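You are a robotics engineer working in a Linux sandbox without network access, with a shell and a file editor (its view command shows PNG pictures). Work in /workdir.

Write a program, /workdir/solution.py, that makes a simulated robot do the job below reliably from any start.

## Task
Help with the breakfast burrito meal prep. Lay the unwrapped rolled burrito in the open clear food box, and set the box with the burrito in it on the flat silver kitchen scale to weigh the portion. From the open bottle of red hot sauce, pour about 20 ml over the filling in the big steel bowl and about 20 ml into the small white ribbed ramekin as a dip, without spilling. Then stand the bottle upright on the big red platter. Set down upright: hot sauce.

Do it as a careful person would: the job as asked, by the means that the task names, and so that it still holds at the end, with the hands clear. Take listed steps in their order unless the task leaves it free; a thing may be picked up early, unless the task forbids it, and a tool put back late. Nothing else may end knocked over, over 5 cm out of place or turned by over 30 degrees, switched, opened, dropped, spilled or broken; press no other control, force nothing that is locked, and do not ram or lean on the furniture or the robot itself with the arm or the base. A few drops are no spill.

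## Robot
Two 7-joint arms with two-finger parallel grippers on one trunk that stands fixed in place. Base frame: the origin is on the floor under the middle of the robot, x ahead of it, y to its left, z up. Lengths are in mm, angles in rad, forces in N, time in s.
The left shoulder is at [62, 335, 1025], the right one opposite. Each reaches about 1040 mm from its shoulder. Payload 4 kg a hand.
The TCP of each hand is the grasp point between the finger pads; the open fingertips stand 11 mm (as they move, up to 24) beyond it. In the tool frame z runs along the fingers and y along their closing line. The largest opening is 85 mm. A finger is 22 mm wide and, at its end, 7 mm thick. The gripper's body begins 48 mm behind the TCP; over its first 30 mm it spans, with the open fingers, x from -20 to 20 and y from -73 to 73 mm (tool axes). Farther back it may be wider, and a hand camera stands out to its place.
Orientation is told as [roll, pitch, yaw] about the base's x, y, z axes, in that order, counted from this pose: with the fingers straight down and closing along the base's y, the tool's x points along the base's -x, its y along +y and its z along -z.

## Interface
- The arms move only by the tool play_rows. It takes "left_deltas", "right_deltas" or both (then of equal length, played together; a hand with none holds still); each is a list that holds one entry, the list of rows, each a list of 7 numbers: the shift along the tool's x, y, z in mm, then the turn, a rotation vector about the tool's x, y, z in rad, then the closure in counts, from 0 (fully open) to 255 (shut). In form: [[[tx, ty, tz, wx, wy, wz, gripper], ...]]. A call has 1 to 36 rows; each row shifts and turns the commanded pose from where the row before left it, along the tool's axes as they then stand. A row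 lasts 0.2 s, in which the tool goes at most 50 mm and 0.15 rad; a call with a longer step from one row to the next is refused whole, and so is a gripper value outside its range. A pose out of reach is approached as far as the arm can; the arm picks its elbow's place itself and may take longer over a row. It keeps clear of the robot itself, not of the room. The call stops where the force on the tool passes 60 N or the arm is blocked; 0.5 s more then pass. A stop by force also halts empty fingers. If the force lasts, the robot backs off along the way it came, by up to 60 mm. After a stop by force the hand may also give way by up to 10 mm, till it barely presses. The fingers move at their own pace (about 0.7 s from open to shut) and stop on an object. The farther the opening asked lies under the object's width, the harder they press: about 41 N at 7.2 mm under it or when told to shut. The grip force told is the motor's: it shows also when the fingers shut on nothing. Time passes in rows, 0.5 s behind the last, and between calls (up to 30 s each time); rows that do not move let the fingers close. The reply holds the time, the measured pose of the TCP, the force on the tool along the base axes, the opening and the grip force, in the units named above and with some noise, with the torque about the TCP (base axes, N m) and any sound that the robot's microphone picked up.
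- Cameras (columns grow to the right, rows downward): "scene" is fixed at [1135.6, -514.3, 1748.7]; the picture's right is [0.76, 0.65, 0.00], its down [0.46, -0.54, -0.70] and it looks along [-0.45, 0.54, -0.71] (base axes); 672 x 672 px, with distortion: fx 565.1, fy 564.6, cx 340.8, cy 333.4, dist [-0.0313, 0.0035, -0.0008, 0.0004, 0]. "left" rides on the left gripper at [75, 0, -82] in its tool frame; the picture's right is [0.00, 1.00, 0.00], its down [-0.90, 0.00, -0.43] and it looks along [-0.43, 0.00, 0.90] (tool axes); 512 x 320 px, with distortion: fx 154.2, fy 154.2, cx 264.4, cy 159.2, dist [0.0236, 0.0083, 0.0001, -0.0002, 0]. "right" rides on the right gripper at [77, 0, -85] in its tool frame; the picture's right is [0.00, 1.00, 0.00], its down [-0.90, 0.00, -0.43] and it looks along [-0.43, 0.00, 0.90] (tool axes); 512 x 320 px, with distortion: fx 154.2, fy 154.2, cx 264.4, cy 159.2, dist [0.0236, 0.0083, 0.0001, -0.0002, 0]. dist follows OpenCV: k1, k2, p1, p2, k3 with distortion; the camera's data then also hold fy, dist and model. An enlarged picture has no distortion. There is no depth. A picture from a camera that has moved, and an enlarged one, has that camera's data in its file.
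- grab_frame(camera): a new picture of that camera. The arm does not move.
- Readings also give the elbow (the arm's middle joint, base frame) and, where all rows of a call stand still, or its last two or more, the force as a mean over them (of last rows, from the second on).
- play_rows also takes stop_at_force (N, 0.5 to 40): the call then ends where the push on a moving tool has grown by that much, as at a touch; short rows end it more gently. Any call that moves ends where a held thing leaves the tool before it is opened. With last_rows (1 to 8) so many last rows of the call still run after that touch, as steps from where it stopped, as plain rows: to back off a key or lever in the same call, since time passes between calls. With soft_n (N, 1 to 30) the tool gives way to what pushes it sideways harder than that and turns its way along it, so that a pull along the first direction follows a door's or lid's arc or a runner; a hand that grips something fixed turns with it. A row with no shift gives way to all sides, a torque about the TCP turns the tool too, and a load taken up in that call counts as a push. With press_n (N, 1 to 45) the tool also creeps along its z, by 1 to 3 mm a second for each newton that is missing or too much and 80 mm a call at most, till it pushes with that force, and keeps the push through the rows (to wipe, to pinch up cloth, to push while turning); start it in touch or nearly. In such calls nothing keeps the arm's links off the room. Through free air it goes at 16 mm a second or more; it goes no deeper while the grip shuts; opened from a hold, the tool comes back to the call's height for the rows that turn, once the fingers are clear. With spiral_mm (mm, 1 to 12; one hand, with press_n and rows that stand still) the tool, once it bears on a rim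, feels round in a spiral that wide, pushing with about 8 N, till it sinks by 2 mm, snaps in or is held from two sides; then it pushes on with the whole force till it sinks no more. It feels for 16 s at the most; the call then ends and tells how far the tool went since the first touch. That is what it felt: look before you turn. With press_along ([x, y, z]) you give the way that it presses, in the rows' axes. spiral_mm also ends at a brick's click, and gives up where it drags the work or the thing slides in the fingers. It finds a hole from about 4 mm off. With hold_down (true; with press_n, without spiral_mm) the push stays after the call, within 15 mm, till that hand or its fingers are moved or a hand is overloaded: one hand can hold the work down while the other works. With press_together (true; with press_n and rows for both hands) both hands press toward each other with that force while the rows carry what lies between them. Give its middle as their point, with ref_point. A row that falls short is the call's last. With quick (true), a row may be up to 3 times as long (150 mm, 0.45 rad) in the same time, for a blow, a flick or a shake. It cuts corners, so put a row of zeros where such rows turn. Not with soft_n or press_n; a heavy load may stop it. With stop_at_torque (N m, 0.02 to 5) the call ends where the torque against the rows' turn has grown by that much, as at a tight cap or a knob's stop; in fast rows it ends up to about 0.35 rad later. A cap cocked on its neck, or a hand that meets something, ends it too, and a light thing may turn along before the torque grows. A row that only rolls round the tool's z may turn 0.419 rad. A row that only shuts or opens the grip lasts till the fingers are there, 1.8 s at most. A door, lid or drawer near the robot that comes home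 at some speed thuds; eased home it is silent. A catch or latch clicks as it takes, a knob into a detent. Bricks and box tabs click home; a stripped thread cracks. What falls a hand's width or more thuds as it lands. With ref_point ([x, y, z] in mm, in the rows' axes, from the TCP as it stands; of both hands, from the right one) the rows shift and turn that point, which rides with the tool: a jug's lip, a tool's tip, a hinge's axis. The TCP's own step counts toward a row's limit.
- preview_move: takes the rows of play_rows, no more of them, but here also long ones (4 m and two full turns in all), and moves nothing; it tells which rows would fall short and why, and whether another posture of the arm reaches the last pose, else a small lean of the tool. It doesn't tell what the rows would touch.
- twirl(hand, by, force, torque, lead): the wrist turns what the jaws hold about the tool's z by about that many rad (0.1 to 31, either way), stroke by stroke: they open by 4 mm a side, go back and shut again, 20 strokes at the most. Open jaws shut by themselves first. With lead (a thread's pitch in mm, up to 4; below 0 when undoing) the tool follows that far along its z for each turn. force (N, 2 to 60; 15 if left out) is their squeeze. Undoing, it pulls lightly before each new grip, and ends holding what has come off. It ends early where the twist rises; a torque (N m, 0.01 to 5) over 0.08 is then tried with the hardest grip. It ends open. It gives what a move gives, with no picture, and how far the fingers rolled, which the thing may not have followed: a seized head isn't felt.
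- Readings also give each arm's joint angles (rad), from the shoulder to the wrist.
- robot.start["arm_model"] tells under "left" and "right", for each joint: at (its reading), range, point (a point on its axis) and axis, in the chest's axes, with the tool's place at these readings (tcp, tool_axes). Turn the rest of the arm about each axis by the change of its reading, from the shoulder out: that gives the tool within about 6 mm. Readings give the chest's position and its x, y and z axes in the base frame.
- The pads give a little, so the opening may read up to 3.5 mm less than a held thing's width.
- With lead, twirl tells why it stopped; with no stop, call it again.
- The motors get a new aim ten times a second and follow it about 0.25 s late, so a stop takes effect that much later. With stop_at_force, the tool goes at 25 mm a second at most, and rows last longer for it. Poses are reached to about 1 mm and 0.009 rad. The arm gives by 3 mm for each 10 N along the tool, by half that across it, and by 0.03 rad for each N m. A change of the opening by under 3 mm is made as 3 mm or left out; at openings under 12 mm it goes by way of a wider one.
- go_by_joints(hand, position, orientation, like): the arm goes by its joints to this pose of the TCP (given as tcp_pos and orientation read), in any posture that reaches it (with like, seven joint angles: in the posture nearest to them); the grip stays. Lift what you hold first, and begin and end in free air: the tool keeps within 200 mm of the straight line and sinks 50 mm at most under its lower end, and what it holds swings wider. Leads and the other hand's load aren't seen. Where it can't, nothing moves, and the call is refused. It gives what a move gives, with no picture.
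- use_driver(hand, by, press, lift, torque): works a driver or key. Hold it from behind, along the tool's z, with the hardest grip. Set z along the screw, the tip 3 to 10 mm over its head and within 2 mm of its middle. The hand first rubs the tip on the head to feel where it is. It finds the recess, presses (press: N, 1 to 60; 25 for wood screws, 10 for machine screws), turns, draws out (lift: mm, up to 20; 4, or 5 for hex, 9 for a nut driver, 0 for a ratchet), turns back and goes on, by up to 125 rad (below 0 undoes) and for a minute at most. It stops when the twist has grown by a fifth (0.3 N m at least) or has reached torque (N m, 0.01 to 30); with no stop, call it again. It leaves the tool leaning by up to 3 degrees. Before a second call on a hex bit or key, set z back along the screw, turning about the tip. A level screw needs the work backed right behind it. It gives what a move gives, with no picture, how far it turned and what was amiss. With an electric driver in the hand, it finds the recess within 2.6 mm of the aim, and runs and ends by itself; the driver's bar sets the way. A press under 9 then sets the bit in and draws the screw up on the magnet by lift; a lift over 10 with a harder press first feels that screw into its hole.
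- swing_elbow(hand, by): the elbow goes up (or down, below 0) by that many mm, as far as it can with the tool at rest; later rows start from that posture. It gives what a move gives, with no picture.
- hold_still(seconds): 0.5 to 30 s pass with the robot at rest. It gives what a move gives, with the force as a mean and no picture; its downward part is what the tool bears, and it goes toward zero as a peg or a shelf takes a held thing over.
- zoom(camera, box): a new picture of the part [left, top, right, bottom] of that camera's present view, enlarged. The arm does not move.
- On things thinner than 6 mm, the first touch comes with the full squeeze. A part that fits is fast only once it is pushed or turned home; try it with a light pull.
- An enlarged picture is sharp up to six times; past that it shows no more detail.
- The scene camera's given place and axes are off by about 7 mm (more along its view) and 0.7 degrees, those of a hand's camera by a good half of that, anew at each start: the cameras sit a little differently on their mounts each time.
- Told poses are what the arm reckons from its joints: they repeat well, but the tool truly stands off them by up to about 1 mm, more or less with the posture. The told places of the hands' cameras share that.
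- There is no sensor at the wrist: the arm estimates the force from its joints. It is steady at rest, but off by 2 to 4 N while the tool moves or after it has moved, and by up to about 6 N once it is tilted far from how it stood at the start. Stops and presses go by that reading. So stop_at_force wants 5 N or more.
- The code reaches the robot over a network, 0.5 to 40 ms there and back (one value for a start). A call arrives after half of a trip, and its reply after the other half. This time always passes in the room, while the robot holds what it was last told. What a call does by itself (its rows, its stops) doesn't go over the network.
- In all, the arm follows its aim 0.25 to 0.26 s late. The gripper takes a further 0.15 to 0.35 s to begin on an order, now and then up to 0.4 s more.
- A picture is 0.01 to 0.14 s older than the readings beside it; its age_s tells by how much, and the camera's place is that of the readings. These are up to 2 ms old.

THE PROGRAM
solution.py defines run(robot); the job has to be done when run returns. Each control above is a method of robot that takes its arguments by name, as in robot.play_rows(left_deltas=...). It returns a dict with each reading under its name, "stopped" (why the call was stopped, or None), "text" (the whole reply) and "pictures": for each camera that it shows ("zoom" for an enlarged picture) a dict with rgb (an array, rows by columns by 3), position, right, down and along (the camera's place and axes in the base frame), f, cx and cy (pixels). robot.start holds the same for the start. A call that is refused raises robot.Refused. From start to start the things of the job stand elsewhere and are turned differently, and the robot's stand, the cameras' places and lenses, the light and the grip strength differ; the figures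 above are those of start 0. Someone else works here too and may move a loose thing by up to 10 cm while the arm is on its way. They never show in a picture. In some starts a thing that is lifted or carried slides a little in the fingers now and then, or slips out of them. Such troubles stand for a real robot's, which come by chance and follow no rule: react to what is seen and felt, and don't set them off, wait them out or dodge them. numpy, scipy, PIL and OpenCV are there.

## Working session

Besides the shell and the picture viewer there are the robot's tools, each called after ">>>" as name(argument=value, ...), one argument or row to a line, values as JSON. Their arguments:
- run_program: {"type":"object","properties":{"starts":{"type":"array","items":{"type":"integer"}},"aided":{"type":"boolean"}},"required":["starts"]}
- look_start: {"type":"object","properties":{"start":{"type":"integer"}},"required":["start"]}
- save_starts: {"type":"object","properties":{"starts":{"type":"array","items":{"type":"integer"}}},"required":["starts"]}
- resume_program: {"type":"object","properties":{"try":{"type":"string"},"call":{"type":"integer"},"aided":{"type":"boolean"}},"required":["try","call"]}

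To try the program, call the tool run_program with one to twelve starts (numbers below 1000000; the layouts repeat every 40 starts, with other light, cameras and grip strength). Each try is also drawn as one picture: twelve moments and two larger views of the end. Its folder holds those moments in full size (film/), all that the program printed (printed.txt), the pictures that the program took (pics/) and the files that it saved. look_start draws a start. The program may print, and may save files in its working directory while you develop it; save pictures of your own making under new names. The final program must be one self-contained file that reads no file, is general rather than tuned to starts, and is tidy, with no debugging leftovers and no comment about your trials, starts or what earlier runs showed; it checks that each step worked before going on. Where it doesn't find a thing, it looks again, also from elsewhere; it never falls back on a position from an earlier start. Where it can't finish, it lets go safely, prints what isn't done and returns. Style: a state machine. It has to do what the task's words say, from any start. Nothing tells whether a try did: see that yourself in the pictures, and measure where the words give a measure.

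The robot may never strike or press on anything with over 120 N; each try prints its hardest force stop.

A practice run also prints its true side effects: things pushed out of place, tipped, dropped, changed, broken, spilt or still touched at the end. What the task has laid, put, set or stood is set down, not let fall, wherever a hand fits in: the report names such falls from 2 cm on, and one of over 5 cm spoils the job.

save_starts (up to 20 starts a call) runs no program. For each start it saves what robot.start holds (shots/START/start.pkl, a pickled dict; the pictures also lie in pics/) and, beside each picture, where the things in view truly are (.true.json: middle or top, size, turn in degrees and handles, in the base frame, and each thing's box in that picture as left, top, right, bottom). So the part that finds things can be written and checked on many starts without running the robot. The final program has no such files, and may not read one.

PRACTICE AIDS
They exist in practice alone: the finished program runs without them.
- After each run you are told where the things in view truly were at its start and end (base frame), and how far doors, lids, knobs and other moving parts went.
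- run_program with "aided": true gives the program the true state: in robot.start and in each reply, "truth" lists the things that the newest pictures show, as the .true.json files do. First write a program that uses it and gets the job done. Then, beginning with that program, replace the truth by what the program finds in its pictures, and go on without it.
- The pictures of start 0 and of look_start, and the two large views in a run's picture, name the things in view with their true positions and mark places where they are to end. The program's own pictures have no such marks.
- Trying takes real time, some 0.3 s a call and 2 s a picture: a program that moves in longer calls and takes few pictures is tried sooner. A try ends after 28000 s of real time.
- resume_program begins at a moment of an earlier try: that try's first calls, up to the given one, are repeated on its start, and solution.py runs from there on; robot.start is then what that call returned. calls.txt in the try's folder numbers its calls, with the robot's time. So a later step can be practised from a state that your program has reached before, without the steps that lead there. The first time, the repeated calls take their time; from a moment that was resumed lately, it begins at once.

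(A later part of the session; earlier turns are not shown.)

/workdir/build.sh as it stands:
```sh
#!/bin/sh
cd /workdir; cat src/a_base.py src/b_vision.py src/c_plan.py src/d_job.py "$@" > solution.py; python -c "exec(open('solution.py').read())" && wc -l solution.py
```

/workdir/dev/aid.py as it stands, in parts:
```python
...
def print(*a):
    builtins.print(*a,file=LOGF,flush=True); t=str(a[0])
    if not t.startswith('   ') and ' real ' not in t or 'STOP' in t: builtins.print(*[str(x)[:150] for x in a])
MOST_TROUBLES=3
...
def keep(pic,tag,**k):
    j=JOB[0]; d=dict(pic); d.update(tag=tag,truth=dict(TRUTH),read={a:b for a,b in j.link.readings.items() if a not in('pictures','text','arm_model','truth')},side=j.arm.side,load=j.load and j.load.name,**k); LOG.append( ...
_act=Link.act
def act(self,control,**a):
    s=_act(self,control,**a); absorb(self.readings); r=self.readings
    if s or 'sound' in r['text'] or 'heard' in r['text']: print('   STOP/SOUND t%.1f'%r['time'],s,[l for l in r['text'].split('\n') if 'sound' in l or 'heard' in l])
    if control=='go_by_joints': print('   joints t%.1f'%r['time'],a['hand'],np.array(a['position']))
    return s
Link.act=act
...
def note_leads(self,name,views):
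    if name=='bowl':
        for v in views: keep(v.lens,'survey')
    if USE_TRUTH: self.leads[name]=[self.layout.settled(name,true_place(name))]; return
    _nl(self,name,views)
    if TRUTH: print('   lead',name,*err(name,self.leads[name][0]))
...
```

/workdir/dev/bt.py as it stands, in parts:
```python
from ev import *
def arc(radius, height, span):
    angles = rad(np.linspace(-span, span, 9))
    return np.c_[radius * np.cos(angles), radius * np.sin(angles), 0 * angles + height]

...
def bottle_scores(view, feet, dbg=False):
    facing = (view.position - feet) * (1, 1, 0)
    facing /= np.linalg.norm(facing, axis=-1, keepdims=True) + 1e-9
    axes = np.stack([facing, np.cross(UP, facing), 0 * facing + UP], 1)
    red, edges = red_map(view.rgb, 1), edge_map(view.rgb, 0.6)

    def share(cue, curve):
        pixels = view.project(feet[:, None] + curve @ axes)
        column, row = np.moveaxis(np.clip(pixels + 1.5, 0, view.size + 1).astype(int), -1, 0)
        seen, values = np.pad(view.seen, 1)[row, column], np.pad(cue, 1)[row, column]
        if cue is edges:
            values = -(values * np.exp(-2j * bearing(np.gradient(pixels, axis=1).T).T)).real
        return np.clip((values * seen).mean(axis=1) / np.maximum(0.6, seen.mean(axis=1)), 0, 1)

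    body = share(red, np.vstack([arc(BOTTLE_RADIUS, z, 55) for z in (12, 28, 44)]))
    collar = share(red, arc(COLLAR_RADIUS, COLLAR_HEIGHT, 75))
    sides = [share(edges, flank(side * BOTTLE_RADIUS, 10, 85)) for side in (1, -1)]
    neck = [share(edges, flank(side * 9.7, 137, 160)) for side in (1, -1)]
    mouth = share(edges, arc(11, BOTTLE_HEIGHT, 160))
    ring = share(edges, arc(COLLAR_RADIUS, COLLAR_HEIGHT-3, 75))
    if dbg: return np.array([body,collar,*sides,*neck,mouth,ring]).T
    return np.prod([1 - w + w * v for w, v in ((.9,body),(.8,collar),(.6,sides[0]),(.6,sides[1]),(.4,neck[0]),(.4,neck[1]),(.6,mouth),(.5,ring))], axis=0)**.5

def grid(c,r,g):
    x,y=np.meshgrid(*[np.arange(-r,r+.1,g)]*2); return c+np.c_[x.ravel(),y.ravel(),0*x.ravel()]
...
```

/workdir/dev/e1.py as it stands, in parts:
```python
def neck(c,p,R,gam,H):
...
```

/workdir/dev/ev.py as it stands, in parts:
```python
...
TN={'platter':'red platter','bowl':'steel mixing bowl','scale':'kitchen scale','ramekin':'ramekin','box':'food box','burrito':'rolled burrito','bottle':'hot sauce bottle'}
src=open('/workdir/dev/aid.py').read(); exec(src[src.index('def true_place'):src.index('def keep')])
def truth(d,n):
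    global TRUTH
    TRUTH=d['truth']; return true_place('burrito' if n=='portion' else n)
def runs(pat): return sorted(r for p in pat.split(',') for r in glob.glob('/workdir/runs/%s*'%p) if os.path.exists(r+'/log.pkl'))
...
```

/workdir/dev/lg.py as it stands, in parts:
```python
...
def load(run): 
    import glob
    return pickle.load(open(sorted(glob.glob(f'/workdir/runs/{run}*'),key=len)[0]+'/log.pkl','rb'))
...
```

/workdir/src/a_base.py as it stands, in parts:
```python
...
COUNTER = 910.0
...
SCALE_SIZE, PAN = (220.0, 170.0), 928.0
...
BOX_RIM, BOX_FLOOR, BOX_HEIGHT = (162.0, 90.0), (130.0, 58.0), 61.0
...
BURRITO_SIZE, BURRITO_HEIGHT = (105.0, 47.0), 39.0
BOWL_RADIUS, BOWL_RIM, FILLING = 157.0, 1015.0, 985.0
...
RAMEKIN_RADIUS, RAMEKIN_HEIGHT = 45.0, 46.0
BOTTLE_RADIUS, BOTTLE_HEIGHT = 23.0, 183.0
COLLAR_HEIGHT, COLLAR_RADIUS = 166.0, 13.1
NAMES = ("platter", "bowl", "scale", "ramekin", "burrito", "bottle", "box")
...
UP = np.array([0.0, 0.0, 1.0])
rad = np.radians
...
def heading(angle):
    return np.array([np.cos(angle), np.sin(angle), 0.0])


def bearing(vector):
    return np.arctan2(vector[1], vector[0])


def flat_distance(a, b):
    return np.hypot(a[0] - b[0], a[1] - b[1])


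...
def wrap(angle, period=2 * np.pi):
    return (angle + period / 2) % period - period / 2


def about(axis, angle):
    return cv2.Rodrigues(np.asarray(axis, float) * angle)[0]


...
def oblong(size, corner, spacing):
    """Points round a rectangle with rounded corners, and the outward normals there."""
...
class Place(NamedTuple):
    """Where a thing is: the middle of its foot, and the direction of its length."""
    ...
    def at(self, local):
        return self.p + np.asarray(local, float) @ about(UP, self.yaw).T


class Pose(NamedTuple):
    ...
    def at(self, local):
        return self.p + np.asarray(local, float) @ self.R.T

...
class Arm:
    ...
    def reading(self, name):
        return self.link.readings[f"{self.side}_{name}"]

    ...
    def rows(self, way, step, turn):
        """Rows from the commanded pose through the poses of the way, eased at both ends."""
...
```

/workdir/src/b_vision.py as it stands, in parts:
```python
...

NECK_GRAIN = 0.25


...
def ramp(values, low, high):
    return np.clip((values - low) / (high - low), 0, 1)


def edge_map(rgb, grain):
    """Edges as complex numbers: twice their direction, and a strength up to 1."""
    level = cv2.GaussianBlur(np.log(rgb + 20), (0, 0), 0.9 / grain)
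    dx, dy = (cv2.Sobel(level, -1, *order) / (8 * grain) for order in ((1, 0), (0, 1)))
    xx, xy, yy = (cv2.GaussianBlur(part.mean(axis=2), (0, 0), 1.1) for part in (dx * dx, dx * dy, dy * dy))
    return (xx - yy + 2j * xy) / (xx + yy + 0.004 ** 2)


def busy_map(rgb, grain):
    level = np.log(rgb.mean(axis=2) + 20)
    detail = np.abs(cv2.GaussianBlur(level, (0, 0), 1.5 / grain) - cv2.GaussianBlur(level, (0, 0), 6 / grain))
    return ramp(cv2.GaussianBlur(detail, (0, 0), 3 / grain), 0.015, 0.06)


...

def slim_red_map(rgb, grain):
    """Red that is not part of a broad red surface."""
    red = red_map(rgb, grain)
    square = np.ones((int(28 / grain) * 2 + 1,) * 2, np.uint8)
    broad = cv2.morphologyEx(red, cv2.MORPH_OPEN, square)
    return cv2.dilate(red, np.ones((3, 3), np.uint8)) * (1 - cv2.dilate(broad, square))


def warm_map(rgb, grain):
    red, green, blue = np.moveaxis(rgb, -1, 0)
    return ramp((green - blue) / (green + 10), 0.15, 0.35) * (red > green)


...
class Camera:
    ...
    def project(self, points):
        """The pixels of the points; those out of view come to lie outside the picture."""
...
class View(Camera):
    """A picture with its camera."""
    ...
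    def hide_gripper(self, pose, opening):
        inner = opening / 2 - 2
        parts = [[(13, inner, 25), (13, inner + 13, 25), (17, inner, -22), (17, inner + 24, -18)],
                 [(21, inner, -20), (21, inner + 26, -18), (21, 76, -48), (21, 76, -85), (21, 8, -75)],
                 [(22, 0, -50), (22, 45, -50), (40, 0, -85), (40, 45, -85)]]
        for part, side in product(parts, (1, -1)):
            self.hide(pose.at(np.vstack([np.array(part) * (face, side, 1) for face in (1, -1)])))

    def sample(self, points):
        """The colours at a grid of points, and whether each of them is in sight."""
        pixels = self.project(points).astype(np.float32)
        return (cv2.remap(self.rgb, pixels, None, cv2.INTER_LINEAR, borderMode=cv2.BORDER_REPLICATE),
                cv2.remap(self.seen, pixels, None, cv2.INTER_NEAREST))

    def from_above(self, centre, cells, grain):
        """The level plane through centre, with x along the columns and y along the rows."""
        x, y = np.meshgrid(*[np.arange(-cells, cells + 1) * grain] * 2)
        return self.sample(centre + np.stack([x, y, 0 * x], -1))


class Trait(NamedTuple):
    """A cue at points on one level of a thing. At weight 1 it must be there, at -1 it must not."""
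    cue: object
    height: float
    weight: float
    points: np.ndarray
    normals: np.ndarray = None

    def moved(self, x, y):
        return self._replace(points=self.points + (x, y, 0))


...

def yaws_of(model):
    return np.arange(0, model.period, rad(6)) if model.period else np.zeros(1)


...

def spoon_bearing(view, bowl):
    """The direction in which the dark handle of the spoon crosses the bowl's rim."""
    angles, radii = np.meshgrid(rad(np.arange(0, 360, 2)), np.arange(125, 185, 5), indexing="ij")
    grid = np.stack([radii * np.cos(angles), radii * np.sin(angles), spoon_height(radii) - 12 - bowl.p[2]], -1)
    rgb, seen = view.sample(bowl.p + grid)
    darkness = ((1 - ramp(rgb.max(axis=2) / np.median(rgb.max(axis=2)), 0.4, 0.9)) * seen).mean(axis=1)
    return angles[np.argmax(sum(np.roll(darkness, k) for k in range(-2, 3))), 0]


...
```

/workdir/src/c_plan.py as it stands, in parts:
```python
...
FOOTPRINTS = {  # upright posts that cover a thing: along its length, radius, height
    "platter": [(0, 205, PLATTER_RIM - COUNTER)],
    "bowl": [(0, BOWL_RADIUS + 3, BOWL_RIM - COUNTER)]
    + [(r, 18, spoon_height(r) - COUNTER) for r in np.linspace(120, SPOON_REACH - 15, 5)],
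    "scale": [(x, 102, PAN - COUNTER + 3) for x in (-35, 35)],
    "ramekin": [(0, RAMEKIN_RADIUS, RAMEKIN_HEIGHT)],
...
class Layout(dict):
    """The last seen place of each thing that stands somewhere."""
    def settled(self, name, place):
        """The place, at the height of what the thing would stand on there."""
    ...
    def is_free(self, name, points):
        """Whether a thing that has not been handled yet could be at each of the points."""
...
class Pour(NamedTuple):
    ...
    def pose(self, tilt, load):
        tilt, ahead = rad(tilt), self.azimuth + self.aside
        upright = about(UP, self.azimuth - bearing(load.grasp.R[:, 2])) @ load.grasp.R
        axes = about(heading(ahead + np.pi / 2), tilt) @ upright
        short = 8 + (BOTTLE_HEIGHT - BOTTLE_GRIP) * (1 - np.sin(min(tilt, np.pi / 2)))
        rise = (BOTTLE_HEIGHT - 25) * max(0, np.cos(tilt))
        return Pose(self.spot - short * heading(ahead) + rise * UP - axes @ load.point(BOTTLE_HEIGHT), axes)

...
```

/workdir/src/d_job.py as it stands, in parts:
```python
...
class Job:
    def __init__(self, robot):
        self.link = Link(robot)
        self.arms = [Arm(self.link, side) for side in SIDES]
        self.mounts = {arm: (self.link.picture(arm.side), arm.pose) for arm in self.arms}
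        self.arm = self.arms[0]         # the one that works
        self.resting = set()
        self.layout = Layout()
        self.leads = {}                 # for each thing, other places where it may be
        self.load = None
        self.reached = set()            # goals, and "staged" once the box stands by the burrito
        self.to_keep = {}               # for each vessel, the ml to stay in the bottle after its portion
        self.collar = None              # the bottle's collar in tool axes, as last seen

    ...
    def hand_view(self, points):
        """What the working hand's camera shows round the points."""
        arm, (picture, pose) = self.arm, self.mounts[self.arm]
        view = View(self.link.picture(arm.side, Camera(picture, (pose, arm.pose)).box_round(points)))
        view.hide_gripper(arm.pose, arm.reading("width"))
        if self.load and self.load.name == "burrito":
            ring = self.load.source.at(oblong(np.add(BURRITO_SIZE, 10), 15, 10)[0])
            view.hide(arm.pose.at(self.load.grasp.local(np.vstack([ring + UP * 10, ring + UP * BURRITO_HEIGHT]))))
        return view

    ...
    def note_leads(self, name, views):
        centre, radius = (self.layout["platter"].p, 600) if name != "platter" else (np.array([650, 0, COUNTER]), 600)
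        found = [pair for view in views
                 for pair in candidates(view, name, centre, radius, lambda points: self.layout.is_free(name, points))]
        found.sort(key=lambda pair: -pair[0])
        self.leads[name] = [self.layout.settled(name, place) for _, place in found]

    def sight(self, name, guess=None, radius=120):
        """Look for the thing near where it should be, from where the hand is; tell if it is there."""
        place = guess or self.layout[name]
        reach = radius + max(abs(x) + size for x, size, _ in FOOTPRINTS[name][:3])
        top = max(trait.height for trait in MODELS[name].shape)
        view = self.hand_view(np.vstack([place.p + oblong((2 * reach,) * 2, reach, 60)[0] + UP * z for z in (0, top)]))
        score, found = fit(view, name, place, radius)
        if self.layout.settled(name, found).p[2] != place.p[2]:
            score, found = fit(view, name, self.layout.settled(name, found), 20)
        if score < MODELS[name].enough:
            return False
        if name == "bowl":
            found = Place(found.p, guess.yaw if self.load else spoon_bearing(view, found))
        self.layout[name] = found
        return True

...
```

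View /workdir/tmp/m.png

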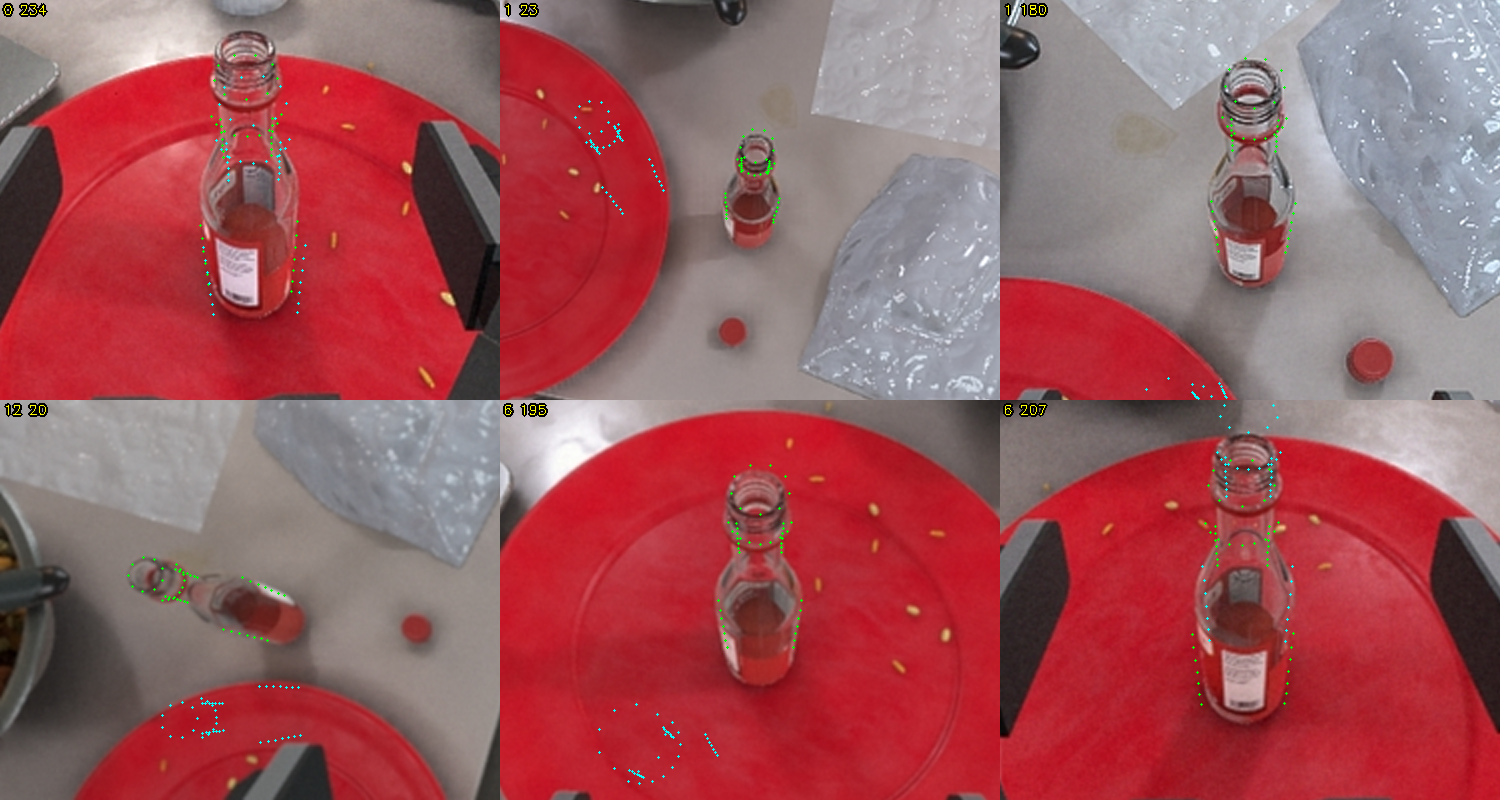

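```bash
cd /workdir; python - <<'E'
def rep(a,b,n=1):
    global s
    assert s.count(a)==n,(s.count(a),a); s=s.replace(a,b)
p='src/b_vision.py'; s=open(p).read()
rep('def edge_map(rgb, grain):','def edge_map(rgb, grain, faint=0.004):')
rep('0.004 ** 2','faint ** 2')
open(p,'w').write(s)
p='dev/bt.py'; s=open(p).read()
rep('edge_map(view.rgb, 0.6)','edge_map(view.rgb, 1, FAINT)')
rep('def arc(','FAINT=float(sys.argv[2]) if len(sys.argv)>2 else .03\ndef arc(')
i=s.index('    neck = [share'); j=s.index('def grid')
s=s[:i]+'''    threads = share(edges, arc(11.3, 176, 60))
    mouth = share(edges, arc(10, BOTTLE_HEIGHT - 1, 160))
    ring = share(edges, arc(COLLAR_RADIUS, COLLAR_HEIGHT-3, 75))
    foot = share(edges, arc(BOTTLE_RADIUS - 1, 2, 60))
    pale = 1 - share(red, np.vstack([arc(11, z, 70) for z in (175, 181)]))
    if dbg: return np.array([body,collar,*sides,threads,mouth,ring,foot,pale]).T
    return np.prod([1 - w + w * v for w, v in ((.9,body),(.7,collar),(.7,sides[0]),(.7,sides[1]),(.6,threads),(.7,mouth),(.6,ring),(.5,foot),(.7,pale))], axis=0)**.5

'''+s[j:]
open(p,'w').write(s)
E
cd dev; python bt.py 014,015 .035
```

```text
4 su 24 el 31 true 0.15 false 0.08 [ 2. -4.] [ 79  70  55  13   0  29  60  59 100]
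4 su 24 el 72 true 0.16 false 0.10 [2. 0.] [42 80 29 41 49 67 41 52 63]
4 si 136 el 63 true 0.38 false 0.11 [0. 0.] [86 72 82 67 35 61 79 56 96]
4 si 147 el 58 true 0.36 false 0.08 [0. 0.] [88 83 85 81 12 43 89 58 98]
4 si 260 el 65 true 0.25 false 0.10 [0. 0.] [ 96 100  78  46  34  73  79  58   6]
0 su 24 el 57 true 0.23 false 0.07 [-10.  -4.] [74 93 59 59 14 32 65 78 67]
0 su 24 el 62 true 0.23 false 0.11 [-2. 10.] [53 66 57 41 65 49 60 66 88]
0 si 158 el 63 true 0.22 false 0.08 [-2. -2.] [68 73 69 33 11 54 72 46 98]
0 si 174 el 59 true 0.24 false 0.09 [4. 4.] [65 92 50 56 12 43 81 56 90]
0 si 227 el 60 true 0.23 false 0.10 [2. 4.] [ 68 100  67  66   6  61  71  78  30]
0 si 234 el 59 true 0.21 false 0.10 [4. 4.] [70 98 55 64  4 36 82 64 51]
0 si 244 el 63 true 0.23 false 0.13 [2. 4.] [ 68 100  83  74  24  50  64  77  15]
1 su 24 el 30 true 0.11 false 0.20 [ 8. 18.] [ 81  16  35  58   0  14  40  70 100]
1 su 24 el 72 true 0.28 false 0.11 [6. 0.] [86 66 60 49 59 58 62 44 77]
1 si 180 el 63 true 0.30 false 0.08 [0. 0.] [ 51  66  67  64  62  62  66  52 100]
1 si 187 el 58 true 0.29 false 0.08 [2. 0.] [57 74 67 62 29 54 89 59 98]
1 si 239 el 64 true 0.26 false 0.09 [2. 0.] [74 97 67 73 27 64 70 77 24]
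12 su 20 el 64 true 0.17 false 0.11 [ 6. 10.] [65 82 48 45 28 49 36 76 46]
12 su 20 el 60 true 0.24 false 0.10 [8. 2.] [88 79 67 60 26 20 57 54 94]
12 si 146 el 62 true 0.23 false 0.08 [0. 0.] [ 74  72  72  53  11  30  73  50 100]
12 si 154 el 59 true 0.26 false 0.10 [0. 2.] [83 64 61 63 21 36 74 58 97]
12 si 212 el 61 true 0.20 false 0.12 [0. 0.] [75 98 45 79  3 61 72 78 14]
17 su 24 el 38 true 0.11 false 0.17 [18.  2.] [ 70  53  30  18   0  18  66  61 100]
17 su 24 el 74 true 0.22 false 0.08 [ 4. -2.] [49 85 48 70 64 64 46 50 52]
17 si 128 el 63 true 0.22 false 0.07 [2. 0.] [77 69 60 47  7 50 56 53 98]
17 si 134 el 58 true 0.25 false 0.07 [ 2. -2.] [79 70 72 58  0 52 77 51 98]
17 si 158 el 58 true 0.23 false 0.07 [ 2. -2.] [80 65 69 58  0 46 75 49 99]
17 si 183 el 58 true 0.26 false 0.07 [ 2. -2.] [ 83  69  75  63   0  46  77  51 100]
2 su 21 el 35 true 0.13 false 0.14 [-18.  -8.] [ 88  17  63  53   0  14  59  54 100]
2 su 21 el 75 true 0.14 false 0.09 [2. 0.] [31 68 52 51 48 53 26 52 65]
6 su 24 el 39 true 0.20 false 0.08 [4. 8.] [70 81 42 53  0 32 75 67 99]
6 su 24 el 63 true 0.20 false 0.09 [-10.  -2.] [51 59 64 47 34 45 64 51 94]
6 si 138 el 64 true 0.25 false 0.12 [ 0. -4.] [48 89 52 66 31 65 73 39 93]
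6 si 147 el 59 true 0.23 false 0.08 [ 0. -4.] [52 89 49 65  0 65 84 47 99]
6 si 195 el 65 true 0.27 false 0.08 [ 0. -4.] [ 88 100  86  89  39  50  37  75  18]
6 si 207 el 58 true 0.19 false 0.11 [2. 2.] [ 78 100  36  64   5  58  51  78  34]
6 si 249 el 62 true 0.19 false 0.13 [4. 2.] [71 94 52 66 16 59 75 77  9]
0.44019293785095215
```

```bash
cd /workdir; python - <<'E'
p='src/b_vision.py'; s=open(p).read()
i=s.index('class Trait(NamedTuple)'); j=s.index('def yaws_of')
s=s[:i]+'''class Flat(NamedTuple):
    """A cue at points on one level of a thing. At weight 1 it must be there, at -1 it must not."""
    cue: object
    weight: float
    height: float
    points: np.ndarray
    normals: np.ndarray = None

    def moved(self, x, y):
        return self._replace(points=self.points + (x, y, 0))

    def reach(self, grain):
        return int(np.linalg.norm(self.points, axis=1).max() / grain) + 2

    def stamps(self, yaw, grain):
        """Correlation kernels: one for the points, two more for an outline's direction."""
        cells, reach = (self.points @ about(UP, yaw).T)[:, :2] / grain, self.reach(grain)
        values = [np.ones(len(cells))]
        if self.normals is not None:
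            doubled = 2 * (bearing(self.normals.T) + yaw)
            values += [np.cos(doubled), np.sin(doubled)]
        kernels = np.zeros((len(values), 2 * reach + 1, 2 * reach + 1), np.float32)
        corner = np.floor(cells).astype(int)
        for offset, (kernel, value) in product(product((0, 1), repeat=2), zip(kernels, values)):
            column, row = (corner + offset + reach).T
            np.add.at(kernel, (row, column), value * np.prod(1 - np.abs(cells - corner - offset), axis=1))
        return kernels / len(cells)

    def shares(self, view, grid, yaws):
        """How much of the cue shows, for the thing at each yaw and each cell of the grid."""
        border, split = self.reach(grid.grain), 3 if grid.grain > 2 else 1
        size = 2 * (grid.cells + border) + 1
        plane = Grid(grid.centre + UP * self.height, size * split // 2, grid.grain / split)
        rgb, seen = view.sample(plane.points())
        cue = self.cue(rgb, plane.grain) * seen
        seen, *maps = (cv2.resize(part.astype(np.float32), (size, size), interpolation=cv2.INTER_AREA)
                       for part in ([seen, cue] if self.normals is None else [seen, cue.real, cue.imag]))
        for yaw in yaws:
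            kernels = self.stamps(yaw, grid.grain)
            share = sum(cv2.filter2D(part, -1, kernel) for part, kernel in zip(maps, kernels[-len(maps):]))
            share /= np.maximum(LEAST_SEEN, cv2.filter2D(seen, -1, kernels[0]))
            yield share[border:-border, border:-border]


class Facing(NamedTuple):
    """A cue along a curve on a round thing, told as: toward the camera, to the side, up."""
    cue: object
    weight: float
    curve: np.ndarray

    def shares(self, view, grid, yaws):
        feet = grid.points()
        toward = (view.position - feet) * (1, 1, 0)
        toward /= np.linalg.norm(toward, axis=-1, keepdims=True) + 1e-9
        axes = np.stack([toward, np.cross(UP, toward), 0 * toward + UP], -2)
        pixels = view.project(feet[:, :, None] + self.curve @ axes)
        column, row = np.moveaxis(np.clip(pixels + 1.5, 0, view.size + 1).astype(int), -1, 0)
        seen, values = (np.pad(part, 1)[row, column] for part in (view.seen, self.cue(view.rgb, 1.0)))
        if np.iscomplexobj(values):
            values = -(values * np.exp(-2j * bearing(np.gradient(pixels, axis=2).T).T)).real
        yield (values * seen).mean(axis=2) / np.maximum(LEAST_SEEN, seen.mean(axis=2))


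def outline(weight, height, size, corner):
    return Flat(edge_map, weight, height, *oblong(size, corner, 1.0))


def circle(weight, height, radius):
    return outline(weight, height, (2 * radius, 2 * radius), radius)


def patch(cue, weight, height, size, corner, depth=np.inf):
    """An oblong, or the band of that depth inside its edge."""
    insets = np.arange(0, min(depth, min(size) / 2 - 1), 1.5)
    rings = [oblong(np.array(size) - 2 * inset, max(corner - inset, 0.1), 1.5)[0] for inset in insets]
    return Flat(cue, weight, height, np.vstack(rings))


def disc(cue, weight, height, outer, inner=0):
    return patch(cue, weight, height, (2 * outer, 2 * outer), outer, outer - inner)


def arcs(cue, weight, heights, radius, span):
    """The near part of rings round an upright thing, to span degrees on either side."""
    angles = rad(np.linspace(-span, span, 9 if len(heights) == 1 else 5))
    return Facing(cue, weight, np.array([radius * heading(a) + UP * z for z in heights for a in angles]))


def flank(weight, low, high, aside):
    return Facing(bold_edge_map, weight, np.array([[0, aside, z] for z in np.linspace(low, high, 7)]))


class Model(NamedTuple):
    shape: list         # traits that fix where the thing is
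    marks: list         # further traits that tell it from other things
    period: float       # the turn after which it looks the same; 0 if it is round
    enough: float       # the least score that counts as a find


MODELS = {
    "platter": Model([disc(red_map, 1.0, 20, 190), disc(red_map, -0.8, 24, 225, 200)], [], 0, 0.5),
    "bowl": Model([disc(warm_map, 1.0, FILLING - COUNTER, 100), circle(0.7, BOWL_RIM - COUNTER, BOWL_RADIUS - 3)],
                  [disc(busy_map, 1.0, FILLING - COUNTER, 100)], 0, 0.45),
    "scale": Model([outline(1.0, 17, SCALE_SIZE, 18), patch(pale_map, 0.7, 18, (200, 150), 10)],
                   [patch(busy_map, 0.9, 18, (20, 110), 5).moved(-86, -15),
                    patch(busy_map, -0.9, 18, (110, 130), 10)], 2 * np.pi, 0.5),
    "ramekin": Model([circle(1.0, RAMEKIN_HEIGHT - 2, RAMEKIN_RADIUS), circle(0.9, RAMEKIN_HEIGHT - 2, 38),
                      disc(pale_map, 1.0, RAMEKIN_HEIGHT, 44, 38)], [], 0, 0.5),
    "box": Model([outline(1.0, BOX_HEIGHT - 2, (159, 87), 22), outline(0.6, 2, BOX_FLOOR, 14)],
                 [patch(pale_map, 1.0, 30, (140, 70), 14), patch(busy_map, -0.9, 30, (140, 70), 14)], np.pi, 0.4),
    "burrito": Model([patch(pale_map, 1.0, 24, (96, 40), 14), patch(red_map, 0.8, 20, (140, 85), 30, 12),
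                      outline(0.7, 22, BURRITO_SIZE, 16)], [], np.pi, 0.5),
    "bottle": Model([arcs(red_map, 0.9, (12, 28, 44), BOTTLE_RADIUS, 55),
                     arcs(bold_edge_map, 0.4, (2,), BOTTLE_RADIUS - 1, 60),
                     flank(0.6, 10, 85, BOTTLE_RADIUS), flank(0.6, 10, 85, -BOTTLE_RADIUS),
                     arcs(red_map, 0.6, (COLLAR_HEIGHT,), COLLAR_RADIUS, 75),
                     arcs(bold_edge_map, 0.5, (COLLAR_HEIGHT - 3,), COLLAR_RADIUS, 75),
                     arcs(glint_map, 0.9, (173, 177, 181), 11, 60),
                     arcs(bold_edge_map, 0.5, (BOTTLE_HEIGHT - 1,), 10, 160)], [], 0, 0.05),
}


def scores(view, traits, grid, yaws):
    """How well the traits fit at each yaw and each cell of the grid."""
    total = np.ones((len(yaws), 2 * grid.cells + 1, 2 * grid.cells + 1), np.float32)
    for trait in traits:
        for layer, share in zip(total, trait.shares(view, grid, yaws)):
            layer *= 1 - max(trait.weight, 0) + trait.weight * np.clip(share, 0, 1)
    return total


def peak(total, grid, yaws):
    layer, row, column = np.unravel_index(total.argmax(), total.shape)
    return float(total.max()), Place(grid.points()[row, column], yaws[layer])


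def candidates(view, name, grid, allowed, count=3):
    """The places on the grid that look most like the thing, as (score, place)."""
    model, points = MODELS[name], grid.points()
    yaws = np.arange(0, model.period, rad(6)) if model.period else [0.0]
    total = scores(view, model.shape + model.marks, grid, yaws) * allowed(points)
    found = []
    for _ in range(count):
        found.append(peak(total, grid, yaws))
        total *= np.linalg.norm(points - found[-1][1].p, axis=-1) > 90
    return found


def fit(view, name, guess, radius):
    """The best fit of the thing's shape near a guess, as (score, place)."""
    model, score, place = MODELS[name], 0.0, guess
    for reach, grain, turns in ((radius, 3.0, range(-90, 90, 5)), (6, 1.0, range(-4, 5))):
        grid, yaws = Grid(place.p, int(reach / grain), grain), place.yaw + rad(turns if model.period else [0])
        score, place = peak(scores(view, model.shape, grid, yaws), grid, yaws)
    return score, place


def mount_error(view, pose):
    """How far a hand camera sits off its told place, in tool axes, by the pale sides of the open finger pads."""
    top, inner, outer, root = 11.0, 43.6, 49.6, -26.0
    run = np.arange(root + 2, 0, 2)
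    edges = ([(inner, z, 1, 0) for z in run] + [(outer, z, -1, 0) for z in run]
             + [(y, root, 0, 1) for y in np.linspace(inner + 1, outer - 1, 8)])
    pairs = [[pose.at((top, side * (y + step * dy), z + step * dz)) for y, z, dy, dz in edges for side in (1, -1)]
             for step in (0.7, -0.7)]
    best = np.zeros(3)
    for step, count in ((1.2, 14), (0.3, 4)):
        errors = best + step * np.array(list(product(range(-count, count + 1), repeat=3)))
        pale, dark = (view.sample(points - errors[:, None] @ pose.R.T)[0].sum(axis=2) + 10 for points in pairs)
        contrast = np.tanh(2 * np.log(pale / dark)).mean(axis=1)
        best = errors[contrast.argmax()]
    return best if contrast.max() > 0.5 else np.zeros(3)


'''+s[s.index('def spoon_bearing'):]
def rep(a,b,n=1):
    global s
    assert s.count(a)==n,(s.count(a),a); s=s.replace(a,b)
i=s.index('def slim_red_map'); j=s.index('def warm_map'); s=s[:i]+s[j:]
rep('def busy_map','''def bold_edge_map(rgb, grain):
    return edge_map(rgb, grain, faint=0.035)


def glint_map(rgb, grain):
    """Strong edges of any direction, as on the thread of a glass neck."""
    return ramp(np.abs(bold_edge_map(rgb, grain)), 0.1, 0.6)


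def busy_map''')
i=s.index('    def from_above'); j=s.index('class Flat'); s=s[:i].rstrip()+'''


class Grid(NamedTuple):
    """A level square of points, with x along the columns and y along the rows."""
    centre: np.ndarray
    cells: int          # from the centre to the edge
    grain: float

    def points(self):
        x, y = np.meshgrid(*[np.arange(-self.cells, self.cells + 1) * self.grain] * 2)
        return self.centre + np.stack([x, y, 0 * x], -1)


'''+s[j:]
rep('NECK_GRAIN = 0.25\n','NECK_GRAIN = 0.25       # mm per sample on the bottle\'s neck\nLEAST_SEEN = 0.6        # a trait of which less is in sight counts for less\n')
open(p,'w').write(s)

p='src/d_job.py'; s=open(p).read()
rep('''        self.arm = self.arms[0] ''','''        self.mount_errors = {arm: mount_error(View(picture), pose) for arm, (picture, pose) in self.mounts.items()}
        self.arm = self.arms[0] ''')
rep('''        view.hide_gripper(arm.pose''','''        view.position += arm.pose.R @ self.mount_errors[arm]
        view.hide_gripper(arm.pose''')
rep('''        centre, radius = (self.layout["platter"].p, 600) if name != "platter" else (np.array([650, 0, COUNTER]), 600)
''','''        grid = Grid(np.array([600, 0, COUNTER]) if name == "platter" else self.layout["platter"].p, 160, 4.0)
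''')
rep('candidates(view, name, centre, radius, lambda','candidates(view, name, grid, lambda')
rep('''        top = max(trait.height for trait in MODELS[name].shape)
''','''        top = max(height for _, _, height in FOOTPRINTS[name])
''')
open(p,'w').write(s)
p='dev/aid.py'; s=open(p).read()
rep("for v in views: keep(v.lens,'survey')","for v in views: keep({**v.lens,'position':v.position,'seen':v.seen.astype(np.uint8)},'survey')")
rep("j=JOB[0]; d=dict(pic);","j=JOB[0]; d=dict(pic)\n    if tag!='survey': d['position']=np.array(d['position'])+j.arm.pose.R@j.mount_errors[j.arm]\n    d['corr']=1;")
rep("""    if s or 'sound' in r['text'] or 'heard' in r['text']: print('   STOP/SOUND t%.1f'%r['time'],s,[l for l in r['text'].split('\\n') if 'sound' in l or 'heard' in l])""",
"""    if s or 'sound' in r['text'] or 'heard' in r['text']:
        h=JOB[0].arm; print('   stop t%.1f'%r['time'],(s or '')[:400],[l for l in r['text'].split('\\n') if 'sound' in l or 'heard' in l],'off aim',h.pose.p-h.aim.p,'F',h.reading('contact_force'),'w',h.reading('width'))""")
rep(" or 'STOP' in t:"," :")
open(p,'w').write(s)
E
./build.sh dev/aid.py; cat > dev/sv.py <<'E'
from ev import *
# survey leads from logged survey pictures
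for r in runs(sys.argv[1]):
    L=[d for d in pickle.load(open(r+'/log.pkl','rb')) if d['tag']=='survey'][:3]; views=[View(d) for d in L]
    for v,d in zip(views,L):
        if 'seen' in d: v.seen=d['seen'].astype(np.float32)
    lay=Layout(); o=os.path.basename(r)[4:]; t0=time.time()
    for n in NAMES:
        t=truth(L[0],n)
        if len(sys.argv)>2 and n not in sys.argv[2]: lay[n]=lay.settled(n,t); continue
        grid=Grid(np.array([600,0,COUNTER]) if n=='platter' else lay['platter'].p,160,4.0)
        F=[(sc,pl,i) for i,v in enumerate(views) for sc,pl in candidates(v,n,grid,lambda P:lay.is_free(n,P))]; F.sort(key=lambda x:-x[0])
        good=[f for f in F if flat_distance(f[1].p,t.p)<40]; bad=[f for f in F if flat_distance(f[1].p,t.p)>=40]
        lay[n]=lay.settled(n,F[0][1])
        o+=' | %s %s/%d(%d)'%(n[:3],'%d(%d) e%d'%(good[0][0]*100,good[0][2],flat_distance(good[0][1].p,t.p)) if good else 'NONE',bad[0][0]*100,bad[0][2])+('!!' if F[0] is bad[0] else '')
        if n=='scale' and abs(wrap(F[0][1].yaw-t.yaw))>.3: o+='YAW'
    print(o,'%.0fs'%(time.time()-t0),flush=True)
E
cd dev; python sv.py 014,015
```

```text
1514 solution.py
start4 | pla 92(2) e8/58(0) | bow 72(0) e5/17(1) | sca 65(0) e2/42(0) | ram 82(2) e3/29(0) | bur 76(2) e4/51(2) | bot 6(1) e1/0(1) | box 53(2) e6/25(0) 50s
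start0 | pla 93(2) e7/57(0) | bow 79(0) e12/21(0) | sca 72(0) e15/34(0) | ram 80(2) e10/31(2) | bur 80(2) e5/46(2) | bot 14(0) e10/1(0) | box 41(0) e15/24(0) 54s
start1 | pla 93(0) e18/55(0) | bow 65(0) e23/19(0) | sca 78(0) e8/42(0) | ram 79(2) e3/22(1) | bur 79(0) e14/42(2) | bot 16(1) e3/0(1) | box 34(2) e7/27(0) 63s
start12 | pla 88(0) e13/65(2) | bow 80(0) e13/19(0) | sca 58(0) e18/58(2) | ram 76(2) e13/24(1) | bur 76(2) e11/42(2) | bot 10(1) e8/0(0) | box 37(2) e12/28(1) 59s
start17 | pla 93(2) e5/56(0) | bow 78(0) e26/18(0) | sca 66(0) e20/46(0) | ram 80(2) e6/17(0) | bur 75(0) e20/42(2) | bot 10(1) e6/1(0) | box 47(0) e21/24(0) 54s
start2 | pla 87(1) e6/57(1) | bow 75(1) e2/27(1) | sca 59(0) e25/38(0) | ram 76(0) e16/54(2) | bur 64(2) e8/43(1) | bot 5(0) e16/0(0) | box 47(2) e4/28(1) 54s
start6 | pla 92(1) e14/56(0) | bow 76(0) e7/19(2) | sca 71(0) e5/45(0) | ram 83(0) e6/35(1) | bur 80(0) e10/43(2) | bot 10(0) e10/4(0) | box 51(0) e8/31(2) 47s
```

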